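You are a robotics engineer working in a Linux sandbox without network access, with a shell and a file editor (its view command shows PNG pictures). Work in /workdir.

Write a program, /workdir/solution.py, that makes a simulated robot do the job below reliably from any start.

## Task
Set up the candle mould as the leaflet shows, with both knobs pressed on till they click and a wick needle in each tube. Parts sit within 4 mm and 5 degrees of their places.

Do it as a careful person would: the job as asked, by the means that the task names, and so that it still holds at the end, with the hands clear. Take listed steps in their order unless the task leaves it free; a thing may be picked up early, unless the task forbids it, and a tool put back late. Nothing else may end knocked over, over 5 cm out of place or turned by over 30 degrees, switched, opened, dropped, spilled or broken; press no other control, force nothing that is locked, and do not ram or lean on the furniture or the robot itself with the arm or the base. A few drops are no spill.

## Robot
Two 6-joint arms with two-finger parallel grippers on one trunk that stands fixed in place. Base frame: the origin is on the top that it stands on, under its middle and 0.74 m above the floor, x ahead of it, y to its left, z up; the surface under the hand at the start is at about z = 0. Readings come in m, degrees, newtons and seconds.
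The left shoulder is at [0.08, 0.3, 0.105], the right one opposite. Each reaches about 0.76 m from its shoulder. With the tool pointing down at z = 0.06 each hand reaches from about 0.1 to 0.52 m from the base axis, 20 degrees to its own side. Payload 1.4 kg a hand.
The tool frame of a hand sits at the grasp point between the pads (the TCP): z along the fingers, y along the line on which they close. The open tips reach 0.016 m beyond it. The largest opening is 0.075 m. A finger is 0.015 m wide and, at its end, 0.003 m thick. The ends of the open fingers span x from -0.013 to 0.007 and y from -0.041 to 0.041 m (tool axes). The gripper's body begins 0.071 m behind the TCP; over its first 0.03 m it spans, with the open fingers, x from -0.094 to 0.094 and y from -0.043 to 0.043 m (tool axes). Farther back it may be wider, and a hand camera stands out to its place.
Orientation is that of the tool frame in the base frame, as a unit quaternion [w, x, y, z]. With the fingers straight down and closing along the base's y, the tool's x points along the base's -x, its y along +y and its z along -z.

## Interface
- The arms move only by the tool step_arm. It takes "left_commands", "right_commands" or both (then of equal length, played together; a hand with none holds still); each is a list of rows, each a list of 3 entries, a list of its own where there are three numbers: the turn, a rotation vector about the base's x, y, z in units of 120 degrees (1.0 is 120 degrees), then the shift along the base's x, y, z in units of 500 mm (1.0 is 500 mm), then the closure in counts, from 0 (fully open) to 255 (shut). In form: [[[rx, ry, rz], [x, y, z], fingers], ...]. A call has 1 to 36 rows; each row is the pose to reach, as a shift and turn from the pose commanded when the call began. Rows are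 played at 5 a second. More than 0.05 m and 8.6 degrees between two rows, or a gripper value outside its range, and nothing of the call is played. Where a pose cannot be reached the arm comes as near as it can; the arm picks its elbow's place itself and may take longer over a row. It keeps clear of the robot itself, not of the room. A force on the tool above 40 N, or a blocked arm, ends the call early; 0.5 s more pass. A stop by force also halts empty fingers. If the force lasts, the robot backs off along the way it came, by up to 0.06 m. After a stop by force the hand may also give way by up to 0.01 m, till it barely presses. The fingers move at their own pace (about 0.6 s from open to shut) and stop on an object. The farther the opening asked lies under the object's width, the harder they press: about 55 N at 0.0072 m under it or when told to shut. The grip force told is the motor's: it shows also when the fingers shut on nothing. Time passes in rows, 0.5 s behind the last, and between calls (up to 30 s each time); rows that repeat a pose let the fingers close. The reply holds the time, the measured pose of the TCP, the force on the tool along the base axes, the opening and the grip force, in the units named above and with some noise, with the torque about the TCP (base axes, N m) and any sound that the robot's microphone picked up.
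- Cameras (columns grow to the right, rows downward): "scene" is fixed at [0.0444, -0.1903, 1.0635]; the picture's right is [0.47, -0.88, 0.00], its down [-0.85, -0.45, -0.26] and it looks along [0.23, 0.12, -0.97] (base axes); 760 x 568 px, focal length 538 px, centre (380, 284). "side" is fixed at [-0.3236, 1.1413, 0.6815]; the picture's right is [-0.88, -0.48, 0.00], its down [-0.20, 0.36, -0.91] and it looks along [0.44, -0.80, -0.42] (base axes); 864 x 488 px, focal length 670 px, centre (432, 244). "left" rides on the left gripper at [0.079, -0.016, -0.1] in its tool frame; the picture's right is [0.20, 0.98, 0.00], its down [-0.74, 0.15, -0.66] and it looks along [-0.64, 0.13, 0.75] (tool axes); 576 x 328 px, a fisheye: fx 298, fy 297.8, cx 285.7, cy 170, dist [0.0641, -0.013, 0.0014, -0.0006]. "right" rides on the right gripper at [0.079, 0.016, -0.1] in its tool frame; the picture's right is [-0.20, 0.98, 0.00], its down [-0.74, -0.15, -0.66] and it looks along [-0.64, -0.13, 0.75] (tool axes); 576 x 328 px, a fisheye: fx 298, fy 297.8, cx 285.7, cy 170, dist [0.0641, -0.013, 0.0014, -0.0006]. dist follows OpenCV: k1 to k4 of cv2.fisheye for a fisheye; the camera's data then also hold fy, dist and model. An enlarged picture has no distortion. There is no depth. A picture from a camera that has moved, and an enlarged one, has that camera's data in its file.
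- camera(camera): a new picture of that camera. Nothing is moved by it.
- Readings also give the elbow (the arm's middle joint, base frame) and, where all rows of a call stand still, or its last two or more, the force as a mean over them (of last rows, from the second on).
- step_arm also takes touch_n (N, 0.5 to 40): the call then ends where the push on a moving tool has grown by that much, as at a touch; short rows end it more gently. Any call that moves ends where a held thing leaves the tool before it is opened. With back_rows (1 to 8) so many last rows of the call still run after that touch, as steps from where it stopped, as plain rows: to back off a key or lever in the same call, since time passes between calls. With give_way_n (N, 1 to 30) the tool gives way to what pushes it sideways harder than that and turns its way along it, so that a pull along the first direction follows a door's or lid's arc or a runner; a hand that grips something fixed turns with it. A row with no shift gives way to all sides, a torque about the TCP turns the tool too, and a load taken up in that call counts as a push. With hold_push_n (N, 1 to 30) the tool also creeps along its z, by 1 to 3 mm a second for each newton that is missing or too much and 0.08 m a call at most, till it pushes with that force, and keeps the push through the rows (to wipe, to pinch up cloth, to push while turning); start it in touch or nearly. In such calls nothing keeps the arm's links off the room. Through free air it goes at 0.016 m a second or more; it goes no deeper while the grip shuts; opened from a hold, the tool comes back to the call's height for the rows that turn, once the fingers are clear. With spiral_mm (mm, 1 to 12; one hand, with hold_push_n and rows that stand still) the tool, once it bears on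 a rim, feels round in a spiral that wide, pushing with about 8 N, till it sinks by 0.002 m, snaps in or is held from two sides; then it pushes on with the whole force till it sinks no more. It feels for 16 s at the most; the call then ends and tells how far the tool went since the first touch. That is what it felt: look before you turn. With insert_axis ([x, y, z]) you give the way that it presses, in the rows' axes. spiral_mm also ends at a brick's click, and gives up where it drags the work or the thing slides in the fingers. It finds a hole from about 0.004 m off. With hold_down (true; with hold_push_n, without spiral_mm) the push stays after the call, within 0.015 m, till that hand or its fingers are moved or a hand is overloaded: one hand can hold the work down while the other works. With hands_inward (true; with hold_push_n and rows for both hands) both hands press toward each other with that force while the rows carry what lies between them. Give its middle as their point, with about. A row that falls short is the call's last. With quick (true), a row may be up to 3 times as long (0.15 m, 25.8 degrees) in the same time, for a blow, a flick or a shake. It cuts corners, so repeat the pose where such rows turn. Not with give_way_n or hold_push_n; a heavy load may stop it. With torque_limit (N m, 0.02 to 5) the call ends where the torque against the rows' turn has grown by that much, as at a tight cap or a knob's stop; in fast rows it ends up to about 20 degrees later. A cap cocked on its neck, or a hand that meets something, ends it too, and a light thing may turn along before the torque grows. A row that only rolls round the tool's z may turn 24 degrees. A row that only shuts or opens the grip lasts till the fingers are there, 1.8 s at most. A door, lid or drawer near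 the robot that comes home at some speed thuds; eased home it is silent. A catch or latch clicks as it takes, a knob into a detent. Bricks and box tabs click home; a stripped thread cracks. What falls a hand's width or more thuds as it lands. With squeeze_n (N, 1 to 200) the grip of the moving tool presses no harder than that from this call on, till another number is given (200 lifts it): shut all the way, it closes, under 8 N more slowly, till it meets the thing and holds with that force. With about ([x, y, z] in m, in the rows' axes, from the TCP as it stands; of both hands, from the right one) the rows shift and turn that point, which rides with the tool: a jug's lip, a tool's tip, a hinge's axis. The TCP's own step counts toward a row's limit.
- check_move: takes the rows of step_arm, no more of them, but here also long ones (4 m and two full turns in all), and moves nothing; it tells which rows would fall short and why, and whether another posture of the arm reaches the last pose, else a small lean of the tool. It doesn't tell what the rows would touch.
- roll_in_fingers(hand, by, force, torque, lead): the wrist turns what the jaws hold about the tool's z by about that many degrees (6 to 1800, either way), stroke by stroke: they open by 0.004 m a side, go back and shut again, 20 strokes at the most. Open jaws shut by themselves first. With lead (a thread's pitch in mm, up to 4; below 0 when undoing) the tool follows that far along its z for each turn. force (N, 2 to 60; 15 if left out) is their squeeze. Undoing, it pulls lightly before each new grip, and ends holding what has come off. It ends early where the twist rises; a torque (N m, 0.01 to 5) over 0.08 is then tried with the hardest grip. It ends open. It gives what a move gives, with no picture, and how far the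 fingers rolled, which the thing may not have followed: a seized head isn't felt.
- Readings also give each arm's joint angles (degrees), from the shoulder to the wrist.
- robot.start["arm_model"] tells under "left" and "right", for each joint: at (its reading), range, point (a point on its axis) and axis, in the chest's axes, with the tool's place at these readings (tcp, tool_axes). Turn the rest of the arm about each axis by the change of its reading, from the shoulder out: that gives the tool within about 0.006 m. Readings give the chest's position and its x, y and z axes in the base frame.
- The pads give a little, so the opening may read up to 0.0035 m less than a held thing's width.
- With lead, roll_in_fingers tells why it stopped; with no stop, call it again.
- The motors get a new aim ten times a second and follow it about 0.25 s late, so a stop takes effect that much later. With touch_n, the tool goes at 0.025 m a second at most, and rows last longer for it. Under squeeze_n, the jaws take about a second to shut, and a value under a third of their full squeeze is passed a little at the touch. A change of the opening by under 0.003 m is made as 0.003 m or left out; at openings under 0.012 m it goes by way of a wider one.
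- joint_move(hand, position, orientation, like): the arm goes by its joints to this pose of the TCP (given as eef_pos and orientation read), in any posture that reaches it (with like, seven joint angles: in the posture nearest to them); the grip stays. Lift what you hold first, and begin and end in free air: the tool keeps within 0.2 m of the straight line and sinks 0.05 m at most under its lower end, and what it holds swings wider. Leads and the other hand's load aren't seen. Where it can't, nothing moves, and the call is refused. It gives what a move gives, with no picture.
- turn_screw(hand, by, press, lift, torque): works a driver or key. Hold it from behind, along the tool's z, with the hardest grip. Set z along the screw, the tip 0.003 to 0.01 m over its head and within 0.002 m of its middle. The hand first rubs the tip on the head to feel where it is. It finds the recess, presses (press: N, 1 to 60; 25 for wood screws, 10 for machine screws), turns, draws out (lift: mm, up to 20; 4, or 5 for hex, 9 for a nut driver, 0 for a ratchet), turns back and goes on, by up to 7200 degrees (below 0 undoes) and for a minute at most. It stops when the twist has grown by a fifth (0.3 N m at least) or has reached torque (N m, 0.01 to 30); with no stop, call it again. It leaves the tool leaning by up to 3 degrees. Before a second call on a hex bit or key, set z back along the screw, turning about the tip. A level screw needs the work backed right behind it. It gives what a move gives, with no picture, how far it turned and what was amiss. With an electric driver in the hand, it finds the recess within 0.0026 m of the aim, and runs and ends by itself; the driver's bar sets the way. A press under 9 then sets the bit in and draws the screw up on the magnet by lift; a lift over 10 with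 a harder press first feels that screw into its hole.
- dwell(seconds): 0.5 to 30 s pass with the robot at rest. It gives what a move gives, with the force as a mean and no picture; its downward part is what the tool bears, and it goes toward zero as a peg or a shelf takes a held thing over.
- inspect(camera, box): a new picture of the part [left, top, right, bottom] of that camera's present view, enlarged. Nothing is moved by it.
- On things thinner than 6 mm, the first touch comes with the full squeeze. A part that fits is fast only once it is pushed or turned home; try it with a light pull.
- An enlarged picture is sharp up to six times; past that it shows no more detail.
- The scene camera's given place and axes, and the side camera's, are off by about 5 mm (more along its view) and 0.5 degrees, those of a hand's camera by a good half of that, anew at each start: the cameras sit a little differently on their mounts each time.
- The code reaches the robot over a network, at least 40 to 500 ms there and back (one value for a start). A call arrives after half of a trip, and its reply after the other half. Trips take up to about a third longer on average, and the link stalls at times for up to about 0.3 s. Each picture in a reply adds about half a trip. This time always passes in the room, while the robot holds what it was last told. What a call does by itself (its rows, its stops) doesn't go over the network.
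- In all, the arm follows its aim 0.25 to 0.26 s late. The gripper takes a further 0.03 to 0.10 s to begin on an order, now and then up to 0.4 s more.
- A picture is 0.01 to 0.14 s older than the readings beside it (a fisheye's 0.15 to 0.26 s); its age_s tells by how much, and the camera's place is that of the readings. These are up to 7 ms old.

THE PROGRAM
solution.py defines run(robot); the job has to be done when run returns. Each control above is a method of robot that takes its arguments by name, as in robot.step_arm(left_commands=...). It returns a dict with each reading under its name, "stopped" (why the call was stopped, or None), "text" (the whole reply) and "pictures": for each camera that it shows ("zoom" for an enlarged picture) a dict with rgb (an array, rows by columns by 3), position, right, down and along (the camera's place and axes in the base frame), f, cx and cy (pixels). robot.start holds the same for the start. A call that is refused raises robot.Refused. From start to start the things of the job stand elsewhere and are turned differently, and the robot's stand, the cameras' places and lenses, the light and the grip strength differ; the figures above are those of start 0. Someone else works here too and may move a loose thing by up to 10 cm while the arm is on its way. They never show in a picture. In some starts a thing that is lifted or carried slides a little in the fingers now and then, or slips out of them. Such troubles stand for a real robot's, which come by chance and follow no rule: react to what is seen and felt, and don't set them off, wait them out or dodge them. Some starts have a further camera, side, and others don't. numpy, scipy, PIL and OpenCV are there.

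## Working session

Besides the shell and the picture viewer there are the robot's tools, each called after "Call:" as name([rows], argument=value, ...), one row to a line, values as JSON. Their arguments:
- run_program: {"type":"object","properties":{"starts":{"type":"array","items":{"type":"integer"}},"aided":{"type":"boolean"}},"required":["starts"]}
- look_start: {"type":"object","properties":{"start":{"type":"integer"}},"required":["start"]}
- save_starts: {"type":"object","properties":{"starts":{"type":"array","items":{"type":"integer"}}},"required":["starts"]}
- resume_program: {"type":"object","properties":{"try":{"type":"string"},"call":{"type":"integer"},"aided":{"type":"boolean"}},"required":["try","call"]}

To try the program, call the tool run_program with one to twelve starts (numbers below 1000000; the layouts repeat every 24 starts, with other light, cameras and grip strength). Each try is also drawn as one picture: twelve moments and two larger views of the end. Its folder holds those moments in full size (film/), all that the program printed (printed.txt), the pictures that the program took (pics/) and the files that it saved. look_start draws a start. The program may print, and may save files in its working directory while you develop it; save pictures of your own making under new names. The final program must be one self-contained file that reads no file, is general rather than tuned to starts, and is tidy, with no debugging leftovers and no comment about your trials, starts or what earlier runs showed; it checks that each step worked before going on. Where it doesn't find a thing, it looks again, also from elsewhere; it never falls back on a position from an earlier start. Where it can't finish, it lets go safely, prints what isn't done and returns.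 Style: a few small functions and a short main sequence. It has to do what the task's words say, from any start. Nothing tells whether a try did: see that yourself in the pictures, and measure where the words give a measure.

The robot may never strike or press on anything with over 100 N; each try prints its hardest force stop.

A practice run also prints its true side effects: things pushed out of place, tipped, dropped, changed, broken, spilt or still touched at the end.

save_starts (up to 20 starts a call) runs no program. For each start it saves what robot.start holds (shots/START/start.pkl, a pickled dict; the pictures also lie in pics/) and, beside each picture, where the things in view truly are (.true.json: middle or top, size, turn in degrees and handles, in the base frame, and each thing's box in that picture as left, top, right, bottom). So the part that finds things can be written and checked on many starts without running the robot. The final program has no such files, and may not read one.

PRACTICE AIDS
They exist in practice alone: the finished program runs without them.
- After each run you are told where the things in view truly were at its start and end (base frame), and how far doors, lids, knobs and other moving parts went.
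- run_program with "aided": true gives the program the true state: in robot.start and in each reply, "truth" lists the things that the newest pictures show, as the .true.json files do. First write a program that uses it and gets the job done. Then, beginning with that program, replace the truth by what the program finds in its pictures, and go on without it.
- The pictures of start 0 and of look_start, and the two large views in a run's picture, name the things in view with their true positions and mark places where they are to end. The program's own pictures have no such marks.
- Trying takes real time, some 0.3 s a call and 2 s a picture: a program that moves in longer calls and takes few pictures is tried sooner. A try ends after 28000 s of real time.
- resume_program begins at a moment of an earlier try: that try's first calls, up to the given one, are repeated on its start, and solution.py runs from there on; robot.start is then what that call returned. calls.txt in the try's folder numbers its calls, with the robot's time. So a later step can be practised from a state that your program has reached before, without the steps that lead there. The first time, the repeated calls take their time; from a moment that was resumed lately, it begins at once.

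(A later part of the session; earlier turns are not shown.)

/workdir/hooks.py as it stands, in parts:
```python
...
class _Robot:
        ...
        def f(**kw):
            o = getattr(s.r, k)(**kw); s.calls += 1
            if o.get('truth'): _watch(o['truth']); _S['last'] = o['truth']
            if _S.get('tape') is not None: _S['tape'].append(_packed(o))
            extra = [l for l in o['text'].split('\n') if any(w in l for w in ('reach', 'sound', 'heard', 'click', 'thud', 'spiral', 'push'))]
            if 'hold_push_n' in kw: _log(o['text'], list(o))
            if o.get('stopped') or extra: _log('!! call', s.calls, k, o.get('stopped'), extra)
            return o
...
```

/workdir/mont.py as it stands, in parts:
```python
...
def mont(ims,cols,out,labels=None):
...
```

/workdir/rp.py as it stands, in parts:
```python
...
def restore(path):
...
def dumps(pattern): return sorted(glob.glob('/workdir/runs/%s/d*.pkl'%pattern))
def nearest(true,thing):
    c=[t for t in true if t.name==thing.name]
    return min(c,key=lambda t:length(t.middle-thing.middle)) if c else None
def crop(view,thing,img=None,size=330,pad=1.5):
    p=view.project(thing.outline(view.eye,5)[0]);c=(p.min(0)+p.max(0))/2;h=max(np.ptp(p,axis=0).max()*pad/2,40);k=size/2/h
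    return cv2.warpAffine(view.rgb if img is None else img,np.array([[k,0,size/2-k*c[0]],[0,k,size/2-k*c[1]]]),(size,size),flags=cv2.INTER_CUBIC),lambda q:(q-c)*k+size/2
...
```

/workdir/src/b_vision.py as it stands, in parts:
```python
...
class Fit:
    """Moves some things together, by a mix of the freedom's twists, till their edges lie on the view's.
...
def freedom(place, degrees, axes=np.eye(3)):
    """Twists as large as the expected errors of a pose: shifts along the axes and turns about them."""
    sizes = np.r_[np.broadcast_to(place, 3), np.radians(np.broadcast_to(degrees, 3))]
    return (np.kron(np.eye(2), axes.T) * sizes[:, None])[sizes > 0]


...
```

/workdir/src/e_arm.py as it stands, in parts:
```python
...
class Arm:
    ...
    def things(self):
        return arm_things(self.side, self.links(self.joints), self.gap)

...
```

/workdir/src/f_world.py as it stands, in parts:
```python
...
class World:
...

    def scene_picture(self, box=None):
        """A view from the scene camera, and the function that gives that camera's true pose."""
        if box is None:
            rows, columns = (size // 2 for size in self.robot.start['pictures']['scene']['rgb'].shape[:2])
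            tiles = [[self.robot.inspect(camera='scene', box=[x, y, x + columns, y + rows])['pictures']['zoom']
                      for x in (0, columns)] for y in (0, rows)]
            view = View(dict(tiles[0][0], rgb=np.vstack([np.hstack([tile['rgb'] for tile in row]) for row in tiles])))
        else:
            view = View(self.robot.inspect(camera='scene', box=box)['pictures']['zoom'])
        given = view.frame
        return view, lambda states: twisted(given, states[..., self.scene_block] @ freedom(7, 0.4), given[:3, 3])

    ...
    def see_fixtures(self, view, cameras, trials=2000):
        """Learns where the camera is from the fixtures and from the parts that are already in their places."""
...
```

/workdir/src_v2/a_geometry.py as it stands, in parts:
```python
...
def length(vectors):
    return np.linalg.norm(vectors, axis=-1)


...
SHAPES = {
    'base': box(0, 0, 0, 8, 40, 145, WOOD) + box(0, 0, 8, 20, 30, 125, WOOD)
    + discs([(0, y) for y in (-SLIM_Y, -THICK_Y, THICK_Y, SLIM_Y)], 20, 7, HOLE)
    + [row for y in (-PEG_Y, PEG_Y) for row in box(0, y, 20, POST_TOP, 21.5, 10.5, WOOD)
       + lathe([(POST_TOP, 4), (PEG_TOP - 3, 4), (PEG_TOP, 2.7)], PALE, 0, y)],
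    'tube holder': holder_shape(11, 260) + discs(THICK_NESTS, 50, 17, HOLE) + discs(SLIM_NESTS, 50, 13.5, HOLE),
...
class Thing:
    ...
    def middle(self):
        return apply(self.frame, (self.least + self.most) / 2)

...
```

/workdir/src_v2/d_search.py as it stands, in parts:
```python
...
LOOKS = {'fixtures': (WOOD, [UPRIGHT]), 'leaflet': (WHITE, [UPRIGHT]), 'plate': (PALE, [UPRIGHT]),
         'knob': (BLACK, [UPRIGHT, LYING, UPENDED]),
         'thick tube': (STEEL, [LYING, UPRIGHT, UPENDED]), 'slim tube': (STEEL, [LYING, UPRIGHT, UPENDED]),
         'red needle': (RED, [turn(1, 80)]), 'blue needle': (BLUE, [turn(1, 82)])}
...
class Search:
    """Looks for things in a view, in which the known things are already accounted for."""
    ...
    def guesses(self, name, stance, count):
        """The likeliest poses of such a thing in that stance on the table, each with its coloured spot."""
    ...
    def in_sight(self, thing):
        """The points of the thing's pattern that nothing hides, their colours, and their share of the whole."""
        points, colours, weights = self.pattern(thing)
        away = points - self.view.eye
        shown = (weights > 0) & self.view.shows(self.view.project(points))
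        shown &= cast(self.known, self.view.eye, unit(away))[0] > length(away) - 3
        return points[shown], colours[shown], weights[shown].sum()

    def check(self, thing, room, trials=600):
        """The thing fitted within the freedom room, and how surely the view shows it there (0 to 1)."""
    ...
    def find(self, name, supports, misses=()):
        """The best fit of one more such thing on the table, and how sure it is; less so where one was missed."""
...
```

View /workdir/pics/v.png

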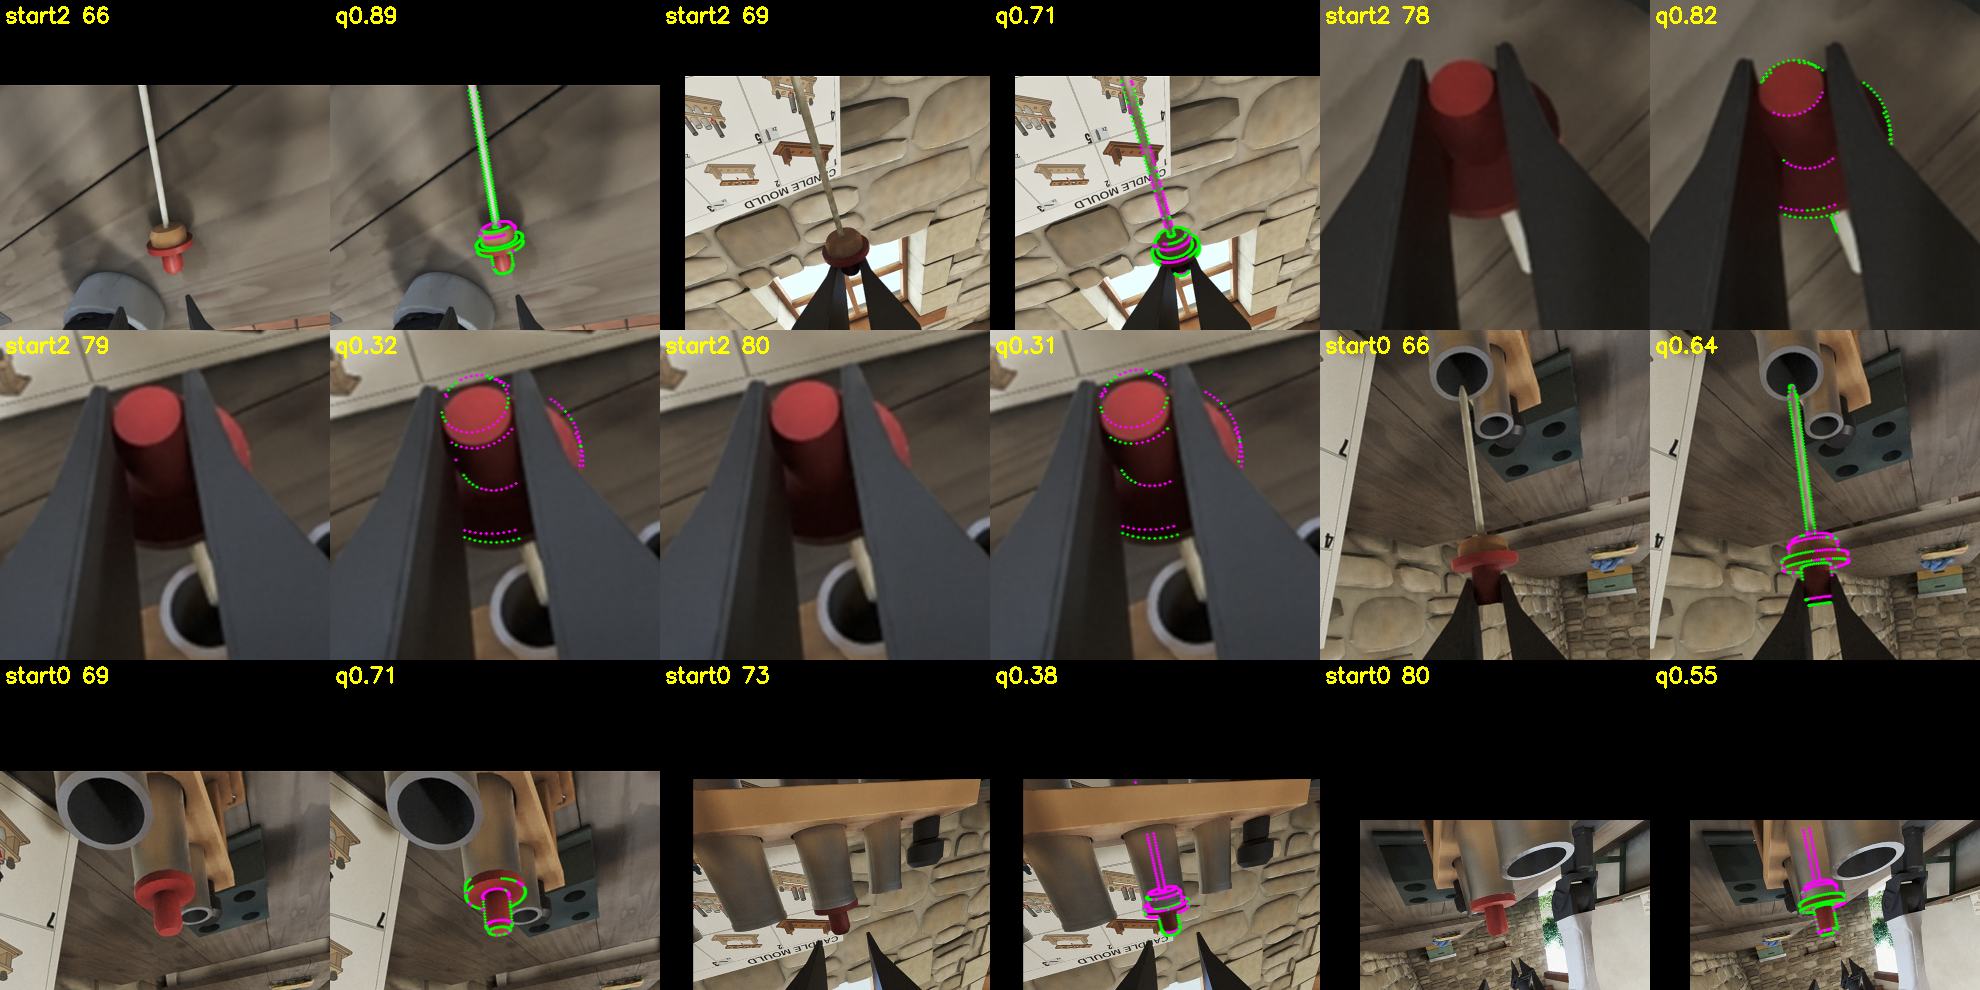

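```bash
cd /workdir && cat > /tmp/t2.py <<'EOF'
import sys; sys.path.insert(0,'/workdir')
from rp import *
from multiprocessing import Pool
def one(f):
    name,w,args,true=restore(f)
    if name!='scene_picture' or w.origin is None or not any(p.slot for p in w.parts): return
    view,cam=w.scene_picture();q=w.see_fixtures(view,cam)
    filled=[s for s in w.slots if (t:=nearest(true,s)) and length(t.middle-s.middle)<6]
    for s in w.slots[2:6]:
        if w.slots[w.slots.index(s)+4] in filled and s not in filled: filled.append(s)
    base=w.fixtures+w.leaflet+w.stand+[t for a in w.arms for t in a.things()]
    se=Search(view,base);out=f.split('/')[3][4:]+' '+f[-7:-4]+' fx%.2f'%q
    for s in w.slots:
        se.known=base+[t for t in filled if t is not s]
        fit=Fit(view,[s],se.known,freedom(1.5,1.5),s.middle,1.4*s.spacing,600)
        th,sure=se.check(s,freedom(1.5,1.5));sh=se.in_sight(s)[2]
        out+=' %s%s%02d/%02d(%d)'%('+' if s in filled else '-',s.name[0]+s.name[1],100*fit.quality,100*sure,10*sh)
    return out
with Pool(2) as p:
    for o in p.map(one,[f for f in dumps('020_*') if __import__('os').path.getsize(f)>1.5e6][::2]):
        if o: print(o)
EOF
export OMP_NUM_THREADS=1 OPENBLAS_NUM_THREADS=1; python /tmp/t2.py
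```

```text
start0 032 fx0.80 +pl92/92(9) +kn97/97(10) +kn94/94(10) -th16/03(7) -th16/03(7) -sl24/04(6) -sl13/02(6) -re15/03(9) -re17/03(9) -bl14/02(9) -bl04/00(9)
start0 071 fx0.78 +pl67/67(5) +kn97/94(10) +kn93/93(10) +th00/00(2) +th100/85(7) +sl100/75(6) +sl88/63(7) +re65/65(9) -re43/08(9) -bl40/08(8) -bl39/07(8)
start0 075 fx0.78 +pl68/68(5) +kn97/94(10) +kn94/94(10) +th00/00(3) +th100/86(7) +sl100/75(6) +sl87/61(7) +re65/65(9) -re43/08(9) -bl37/07(8) -bl39/08(9)
start0 079 fx0.79 +pl68/68(5) +kn96/96(10) +kn94/94(10) +th00/00(3) +th100/84(7) +sl100/75(6) +sl87/60(7) +re65/65(9) -re43/08(9) -bl36/07(8) -bl37/07(9)
start12 028 fx0.81 +pl82/82(9) +kn93/80(10) +kn85/85(9) -th13/02(7) -th46/09(7) -sl21/04(6) -sl46/09(7) -re06/01(9) -re05/01(9) -bl10/02(9) -bl12/02(9)
start12 046 fx0.81 +pl81/81(8) +kn93/87(10) +kn85/85(9) +th74/57(7) -th42/08(7) -sl25/05(6) -sl48/09(7) -re41/08(9) -re04/00(9) -bl07/01(9) -bl11/02(9)
start2 084 fx0.76 +pl67/67(5) +kn91/91(9) +kn93/93(9) +th100/17(2) +th100/17(3) +sl81/48(6) +sl94/53(6) +re69/69(9) +re69/69(9) -bl29/05(8) -bl33/06(8)
start2 087 fx0.76 +pl66/66(5) +kn91/91(9) +kn93/92(9) +th100/17(3) +th100/17(2) +sl84/51(6) +sl94/51(6) +re70/70(9) +re70/70(9) -bl30/06(8) -bl33/06(8)
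start2 091 fx0.75 +pl67/67(5) +kn91/91(9) +kn93/93(9) +th100/17(3) +th100/17(2) +sl86/52(6) +sl94/52(6) +re71/71(9) +re70/70(9) -bl30/06(8) -bl34/06(8)
start2 098 fx0.75 +pl66/66(6) +kn90/90(9) +kn94/94(9) +th100/17(3) +th100/67(7) +sl88/53(6) +sl93/51(6) +re69/69(9) -re32/06(9) -bl31/06(8) -bl36/07(8)
start2 118 fx0.77 +pl67/67(5) +kn89/89(9) +kn94/93(9) +th100/17(3) +th97/66(7) +sl86/53(6) +sl94/52(6) +re71/71(9) -re36/07(9) -bl31/06(8) -bl36/07(8)
start3 022 fx0.74 +pl97/97(9) +kn91/90(10) -kn12/02(9) -th36/07(7) -th40/08(7) -sl37/07(7) -sl35/07(7) -re12/02(9) -re13/02(9) -bl05/01(9) -bl08/01(9)
start3 079 fx0.65 +pl57/57(5) +kn92/92(10) +kn88/88(9) +th00/00(2) +th00/00(2) +sl94/84(7) +sl97/78(7) +re74/74(9) +re73/73(9) -bl31/06(8) -bl35/07(9)
start3 081 fx0.66 +pl62/62(5) +kn93/93(10) +kn88/88(9) +th00/00(2) +th00/00(2) +sl94/84(7) +sl96/77(7) +re74/74(9) +re75/75(9) -bl33/06(8) -bl40/08(9)
start3 083 fx0.66 +pl58/58(5) +kn93/93(10) +kn88/88(9) +th00/00(2) +th00/00(2) +sl94/83(7) +sl97/77(7) +re72/72(9) +re75/75(9) -bl27/05(8) -bl40/08(9)
start3 085 fx0.66 +pl67/67(5) +kn93/93(10) +kn88/88(10) +th00/00(2) +th00/00(2) +sl94/84(7) +sl96/78(7) +re75/75(9) +re76/76(9) -bl24/04(8) -bl45/09(9)
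start3 087 fx0.66 +pl66/66(5) +kn93/93(10) +kn88/88(10) +th00/00(2) +th00/00(2) +sl96/85(7) +sl97/78(7) +re75/75(9) +re77/77(9) -bl27/05(8) -bl43/08(9)
start3 089 fx0.66 +pl49/49(5) +kn93/93(10) +kn89/89(10) +th00/00(2) +th00/00(2) +sl96/85(7) +sl97/78(7) +re75/75(9) +re77/77(9) -bl30/06(8) -bl47/09(9)
start3 091 fx0.65 +pl57/57(5) +kn92/92(10) +kn87/87(10) +th00/00(2) +th00/00(2) +sl96/85(7) +sl97/79(7) +re74/74(9) +re75/75(9) -bl31/06(8) -bl42/08(9)
start5 048 fx0.73 +pl87/87(8) +kn93/93(10) +kn84/84(9) +th98/65(7) -th51/10(7) -sl38/07(7) -sl40/08(7) -re39/08(9) -re14/02(9) -bl05/01(9) -bl18/03(9)
start5 054 fx0.73 +pl87/87(8) +kn93/93(10) +kn85/85(9) +th98/66(7) -th51/10(7) -sl37/07(7) -sl37/07(7) -re40/08(9) -re13/02(9) -bl03/00(9) -bl16/03(9)
start9 069 fx0.73 +pl77/77(6) +kn96/96(10) +kn94/94(9) +th100/17(3) +th99/85(7) +sl96/73(7) +sl97/81(7) +re67/67(9) -re33/06(9) -bl31/06(8) -bl21/04(8)
start9 071 fx0.73 +pl78/78(6) +kn96/96(10) +kn94/94(10) +th100/17(3) +th98/84(7) +sl96/72(7) +sl96/79(7) +re69/69(9) -re30/06(9) -bl28/05(8) -bl32/06(8)
start9 073 fx0.73 +pl77/77(6) +kn96/96(10) +kn94/94(9) +th97/17(3) +th98/84(7) +sl96/71(7) +sl96/79(7) +re67/67(9) -re31/06(9) -bl31/06(8) -bl34/07(8)
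start9 075 fx0.73 +pl76/76(6) +kn95/95(10) +kn94/94(9) +th97/17(3) +th98/84(7) +sl96/72(6) +sl97/80(7) +re68/68(9) -re30/06(9) -bl28/05(8) -bl31/06(8)
```

```bash
cd /workdir && cat > /tmp/t3.py <<'EOF'
import sys; sys.path.insert(0,'/workdir')
from rp import *
ims=[]
for f in dumps('020_start9')[:2]:
    name,w,args,true=restore(f)
    view,cam=w.scene_picture(); print(name, view.rgb.shape)
    ims.append(cv2.resize(view.rgb,(760,568),interpolation=cv2.INTER_AREA))
mont(ims,2,'/workdir/pics/v.png')
EOF
python /tmp/t3.py; sed -n 1,16p runs/020_start9/log.txt | sed 's/^ *//; s/  */ /g; s/moved.*err/err/'| cut -c1-120
```

```text
scene_picture (1136, 1520, 3)
scene_picture (1136, 1520, 3)
> look_round call 4 t4
> survey call 8 t7
v1 fixtures ok q0.67 len5063 moved [ 0. 0. -0.] [ 0. 0. -0.] 
v1 part plate ok q1.00 len1199 err [-0.9 0.1 0.2] true [-160. 94. 6.] yaw -116.0 tilt 0
v1 part thick tube ok q0.93 len350 err [0. 0.2 0.5] true [141. 293. 15.] yaw 140.0 tilt 90
v1 part thick tube ok q0.79 len359 err [ 0.2 0.3 -0.1] true [ 54. 167. 16.] yaw 101.0 tilt 90
v1 part knob ok q0.99 len164 err [-1.1 -0.4 -0. ] true [ 193. -307. 15.] yaw 155.0 tilt 0
v1 part knob ok q0.92 len137 err [-0.5 0.4 0. ] true [-195. -72. 15.] yaw 5.0 tilt 0
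v1 part slim tube ok q1.00 len163 err [0.7 0.2 0.1] true [-21. 228. 67.] yaw -90.0 tilt 0
v1 part slim tube ok q1.00 len163 err [0.7 0.3 0.1] true [-21. 292. 67.] yaw -90.0 tilt 0
v1 part red needle ok q0.82 len491 err [-1. -0.1 -0.2] true [ 84. -111. 15.] yaw 71.0 tilt 87
v1 part blue needle ok q0.81 len293 err [-0.8 -0.1 0. ] true [ 17. -230. 62.] yaw -90.0 tilt 3
v1 part blue needle ok q0.76 len301 err [-0.7 -0.4 0. ] true [ 17. -294. 62.] yaw -90.0 tilt 3
> survey call 14 t68
v2 fixtures ok q0.68 len4482 moved [-0. -0. 0.] [-0. -0. 0.] 
> calibrate left call 16 t71
```

View /workdir/pics/v.png

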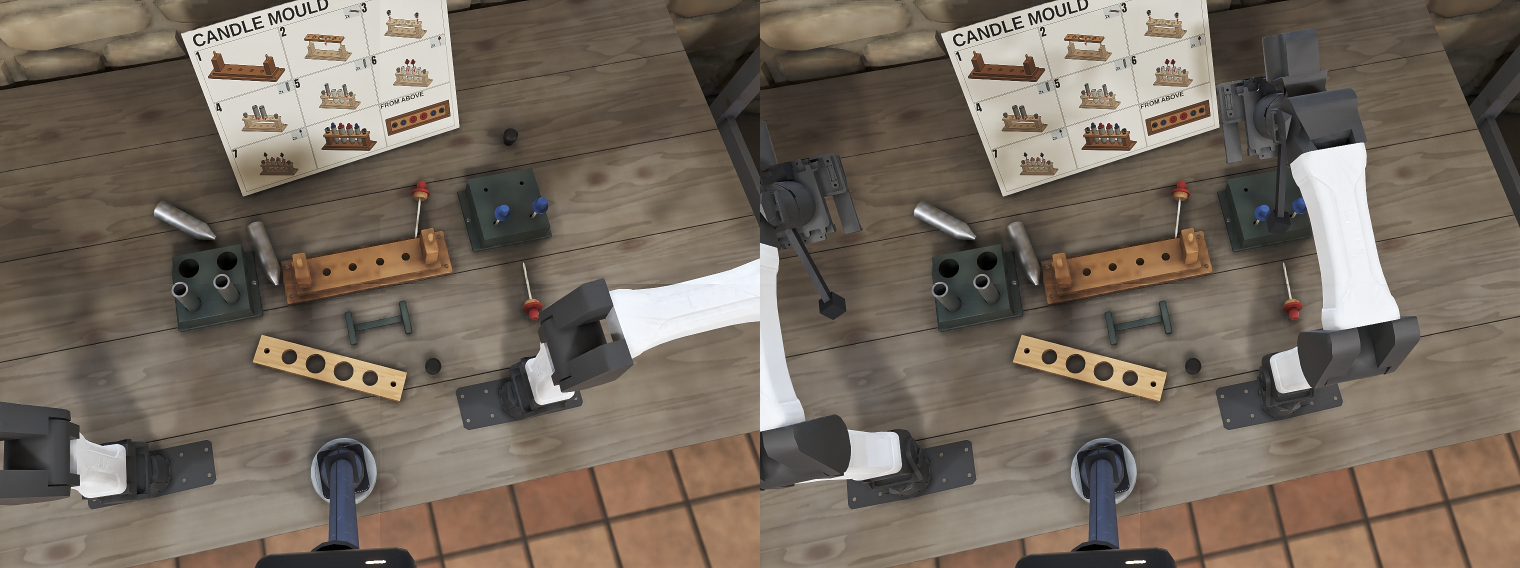

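```bash
cd /workdir && cat > /tmp/t3.py <<'EOF'
import sys; sys.path.insert(0,'/workdir')
from rp import *
ims=[]
for f in [dumps('020_start9')[k] for k in (1,-1)]:
    name,w,args,true=restore(f)
    view,cam=w.scene_picture(); w.see_fixtures(view,cam); print(view.eye)
    se=Search(view,w.things())
    t=[t for t in true if t.name=='red needle' and t.middle[1]<-300][0]
    th,sure=se.check(t,freedom(2,2)); print('true pose check',sure,se.in_sight(t)[2], len(se.guesses('red needle',LOOKS['red needle'][1][0],10)))
    r=se.find('red needle',[x for x in se.known if x.name in SHAPES]);print(r[0] and r[0].middle,r[1])
    op=cv2.resize(se.open,view.rgb.shape[1::-1])[...,None]
    ims.append(crop(view,t,img=(view.rgb*(0.4+0.6*op)).astype(np.uint8),size=500,pad=3)[0])
mont(ims,2,'/workdir/pics/v.png')
EOF
python /tmp/t3.py
```

```text
[ -70.66  -51.13 1091.53]
true pose check 0.9642024575300193 0.4038461538461539 0
None 0
[ -84.5   -51.46 1085.72]
true pose check 0.8589222378882982 0.7766990291262134 0
None 0
```

View /workdir/pics/v.png

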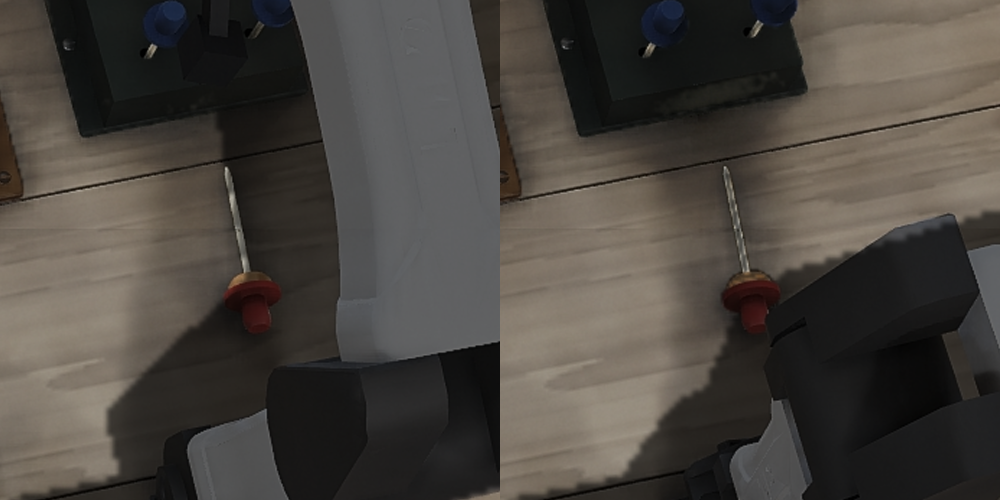

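```bash
cd /workdir && cat > solution.py <<'EOF'
def run(robot):
    def go(rows):
        r = robot.step_arm(right_commands=rows)
        print([round(v*1000) for v in r['right_eef_pos']], [round(v) for v in r['right_joint angles']], r['stopped'], [l[:150] for l in r['text'].split('\n') if 'reach' in l])
    go([[[0,0,0],[0,0,k*0.08],0] for k in range(1,4)])
    go([[[0,0,0],[0,0,k*0.08],0] for k in range(1,6)])
    go([[[0,0,0],[0,0,0],0]]*2)
    go([[[0,0,0],[0,0,-k*0.08],0] for k in range(1,6)])
    go([[[0,0,0],[0,0,0],0]]*2)
EOF
```

```text
(no output)
```

Call:
run_program(starts=[9], aided=true)

```text
start 9: the program ran to its end; ended at 7 s after 5 calls; force stops 0; side effects: none; picture: runs/021_start9/film.png
truly, at the start (base frame, m): rack plate middle [0.169, -0.006, 0.006], turned -116.0 degrees; slim mould tube middle [0.308, 0.192, 0.067], turned -90.0 degrees; blue wick needle middle [0.346, -0.33, 0.062], turned -90.0 degrees; slim mould tube middle [0.308, 0.128, 0.067], turned -90.0 degrees; blue wick needle middle [0.346, -0.394, 0.062], turned -90.0 degrees; thick mould tube middle [0.383, 0.067, 0.016], turned 101.0 degrees; red wick needle middle [0.413, -0.211, 0.015], turned 71.0 degrees; thick mould tube middle [0.47, 0.193, 0.015], turned 140.0 degrees; red wick needle middle [0.231, -0.363, 0.011], turned -100.0 degrees; black knob middle [0.522, -0.407, 0.015], turned 155.0 degrees; black knob middle [0.134, -0.172, 0.015], turned 5.0 degrees
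truly, at the end (base frame, m): rack plate middle [0.169, -0.006, 0.006], turned -116.0 degrees; slim mould tube middle [0.308, 0.192, 0.067], turned -90.0 degrees; blue wick needle middle [0.346, -0.33, 0.062], turned -90.0 degrees; slim mould tube middle [0.308, 0.128, 0.067], turned -90.0 degrees; blue wick needle middle [0.346, -0.394, 0.062], turned -90.0 degrees; thick mould tube middle [0.383, 0.067, 0.016], turned 101.0 degrees; red wick needle middle [0.413, -0.211, 0.015], turned 71.0 degrees; thick mould tube middle [0.47, 0.193, 0.015], turned 140.0 degrees; red wick needle middle [0.231, -0.363, 0.011], turned -100.0 degrees; black knob middle [0.522, -0.407, 0.015], turned 155.0 degrees; black knob middle [0.134, -0.172, 0.015], turned 5.0 degrees
[189, -626, 163] [-62, 22, 0, 69, 88, 90, -62] None ['right hand out of reach, approached as far as the arm can: row 2 (row 2: joint 4 at its end (1 is at the shoulder); short by 0.042 m and 0.0 degrees)']
[189, -627, 163] [-62, 22, 0, 69, 88, 90, -62] None ['right hand out of reach, approached as far as the arm can: row 1 (row 1: joint 4 at its end (1 is at the shoulder); short by 0.037 m and 0.0 degrees)']
[189, -627, 163] [-62, 22, 0, 69, 88, 90, -62] None []
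[190, -632, 16] [-62, 24, 0, 100, 53, 91, -62] None []
[189, -631, 16] [-62, 24, 0, 100, 53, 91, -62] None []
```

```bash
cd /workdir && for s in 5 12; do echo == $s; grep "thick tube\|thick mould" runs/020_start$s/log.txt | grep "> carry\|> release\|\*\*\|^  TROUBLE\|best of 1 q0.[89]" | sed 's/^ *//; s/  */ /g; s/\[ /[/g; s/thick\( mould\)\? tube//g; s/at \[[^]]*\]//' | cut -c1-130; done; grep -n "> release thick" -A12 runs/020_start5/log.txt | sed -n 1,40p | grep "release\|glide\|cmd\|part thick" | sed 's/^[0-9]*. *//; s/  */ /g; s/\[ /[/g' | cut -c1-140 | sed -n 6,11p
```

```text
== 5
> carry [-60. 38. 22.] move(left cost 5.6 lean -80 )to[-143. 276. 16.] call 39 t92
> release [-144. 275. 15.] call 76 t111
> carry [75. 175. 15.] move(left cost 9.5 lean -90 )to[-102. -265. 16.] call 140 t170
> release [-103. -265. 16.] call 177 t190
** new place  [225. -163. 16.] tilt 90 nearest old 4
** new place  [236. -170. 16.] tilt 90 nearest old 9
** new place  [242. -173. 15.] tilt 90 nearest old 7
> carry [-145. 276. 16.] move(left cost 4.0 lean 80 )to[-0. 24. 69.] call 301 t256
** new place  [183. 375. 15.] tilt 90 nearest old 2
> release [5. 25. 70.] to[-0. 24. 69.] call 361 t289
> carry [-77. -254. 16.] move(right cost 6.9 lean -70 )to[-0. -24. 69.] call 369 t294
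TROUBLE the  does not lie as planned
> carry [-83. -265. 8.] move(right cost 11.3 lean 80 )to[-0. -24. 69.] call 390 t309
** new place  [248. -177. 16.] tilt 90 nearest old 7
** new place  [250. -179. 15.] tilt 90 nearest old 3
TROUBLE the  does not lie as planned
> carry [-76. -276. 8.] move(left cost 12.0 lean -60 )to[-145. 235. 16.] call 414 t325
TROUBLE the  does not lie as planned
> carry [-81. -279. 15.] move(right cost 8.5 lean 80 )to[-0. -24. 69.] call 439 t342
> release [5. -23. 70.] to[-0. -24. 69.] call 502 t374
== 12
> carry [-79. 291. 16.] move(left cost 9.1 lean 130 )to[-150. -419. 16.] call 204 t203
TROUBLE the  does not lie as planned
> carry [-78. 299. 15.] move(left cost 2.6 lean 50 )to[0. 24. 69.] call 222 t217
> release [1. 22. 69.] to[0. 24. 69.] call 287 t257
> carry [50. 172. 15.] move(left cost 13.7 lean -100 )to[-153. 187. 16.] call 295 t266
> release [-155. 187. 14.] call 335 t289
** new place  [157. 332. 16.] tilt 90 nearest old 17
> carry [-158. 186. 15.] move(left cost 1.4 lean 60 )to[0. -24. 69.] call 343 t294
TROUBLE the  does not lie as planned
> carry [-178. 209. 16.] move(left cost 6.4 lean 60 )to[0. -24. 69.] call 361 t307
TROUBLE the  does not lie as planned
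> carry [-172. 183. 15.] move(left cost 7.5 lean 80 )to[0. -24. 69.] call 385 t322
> release [5. -25. 69.] to[0. -24. 69.] call 446 t358
```

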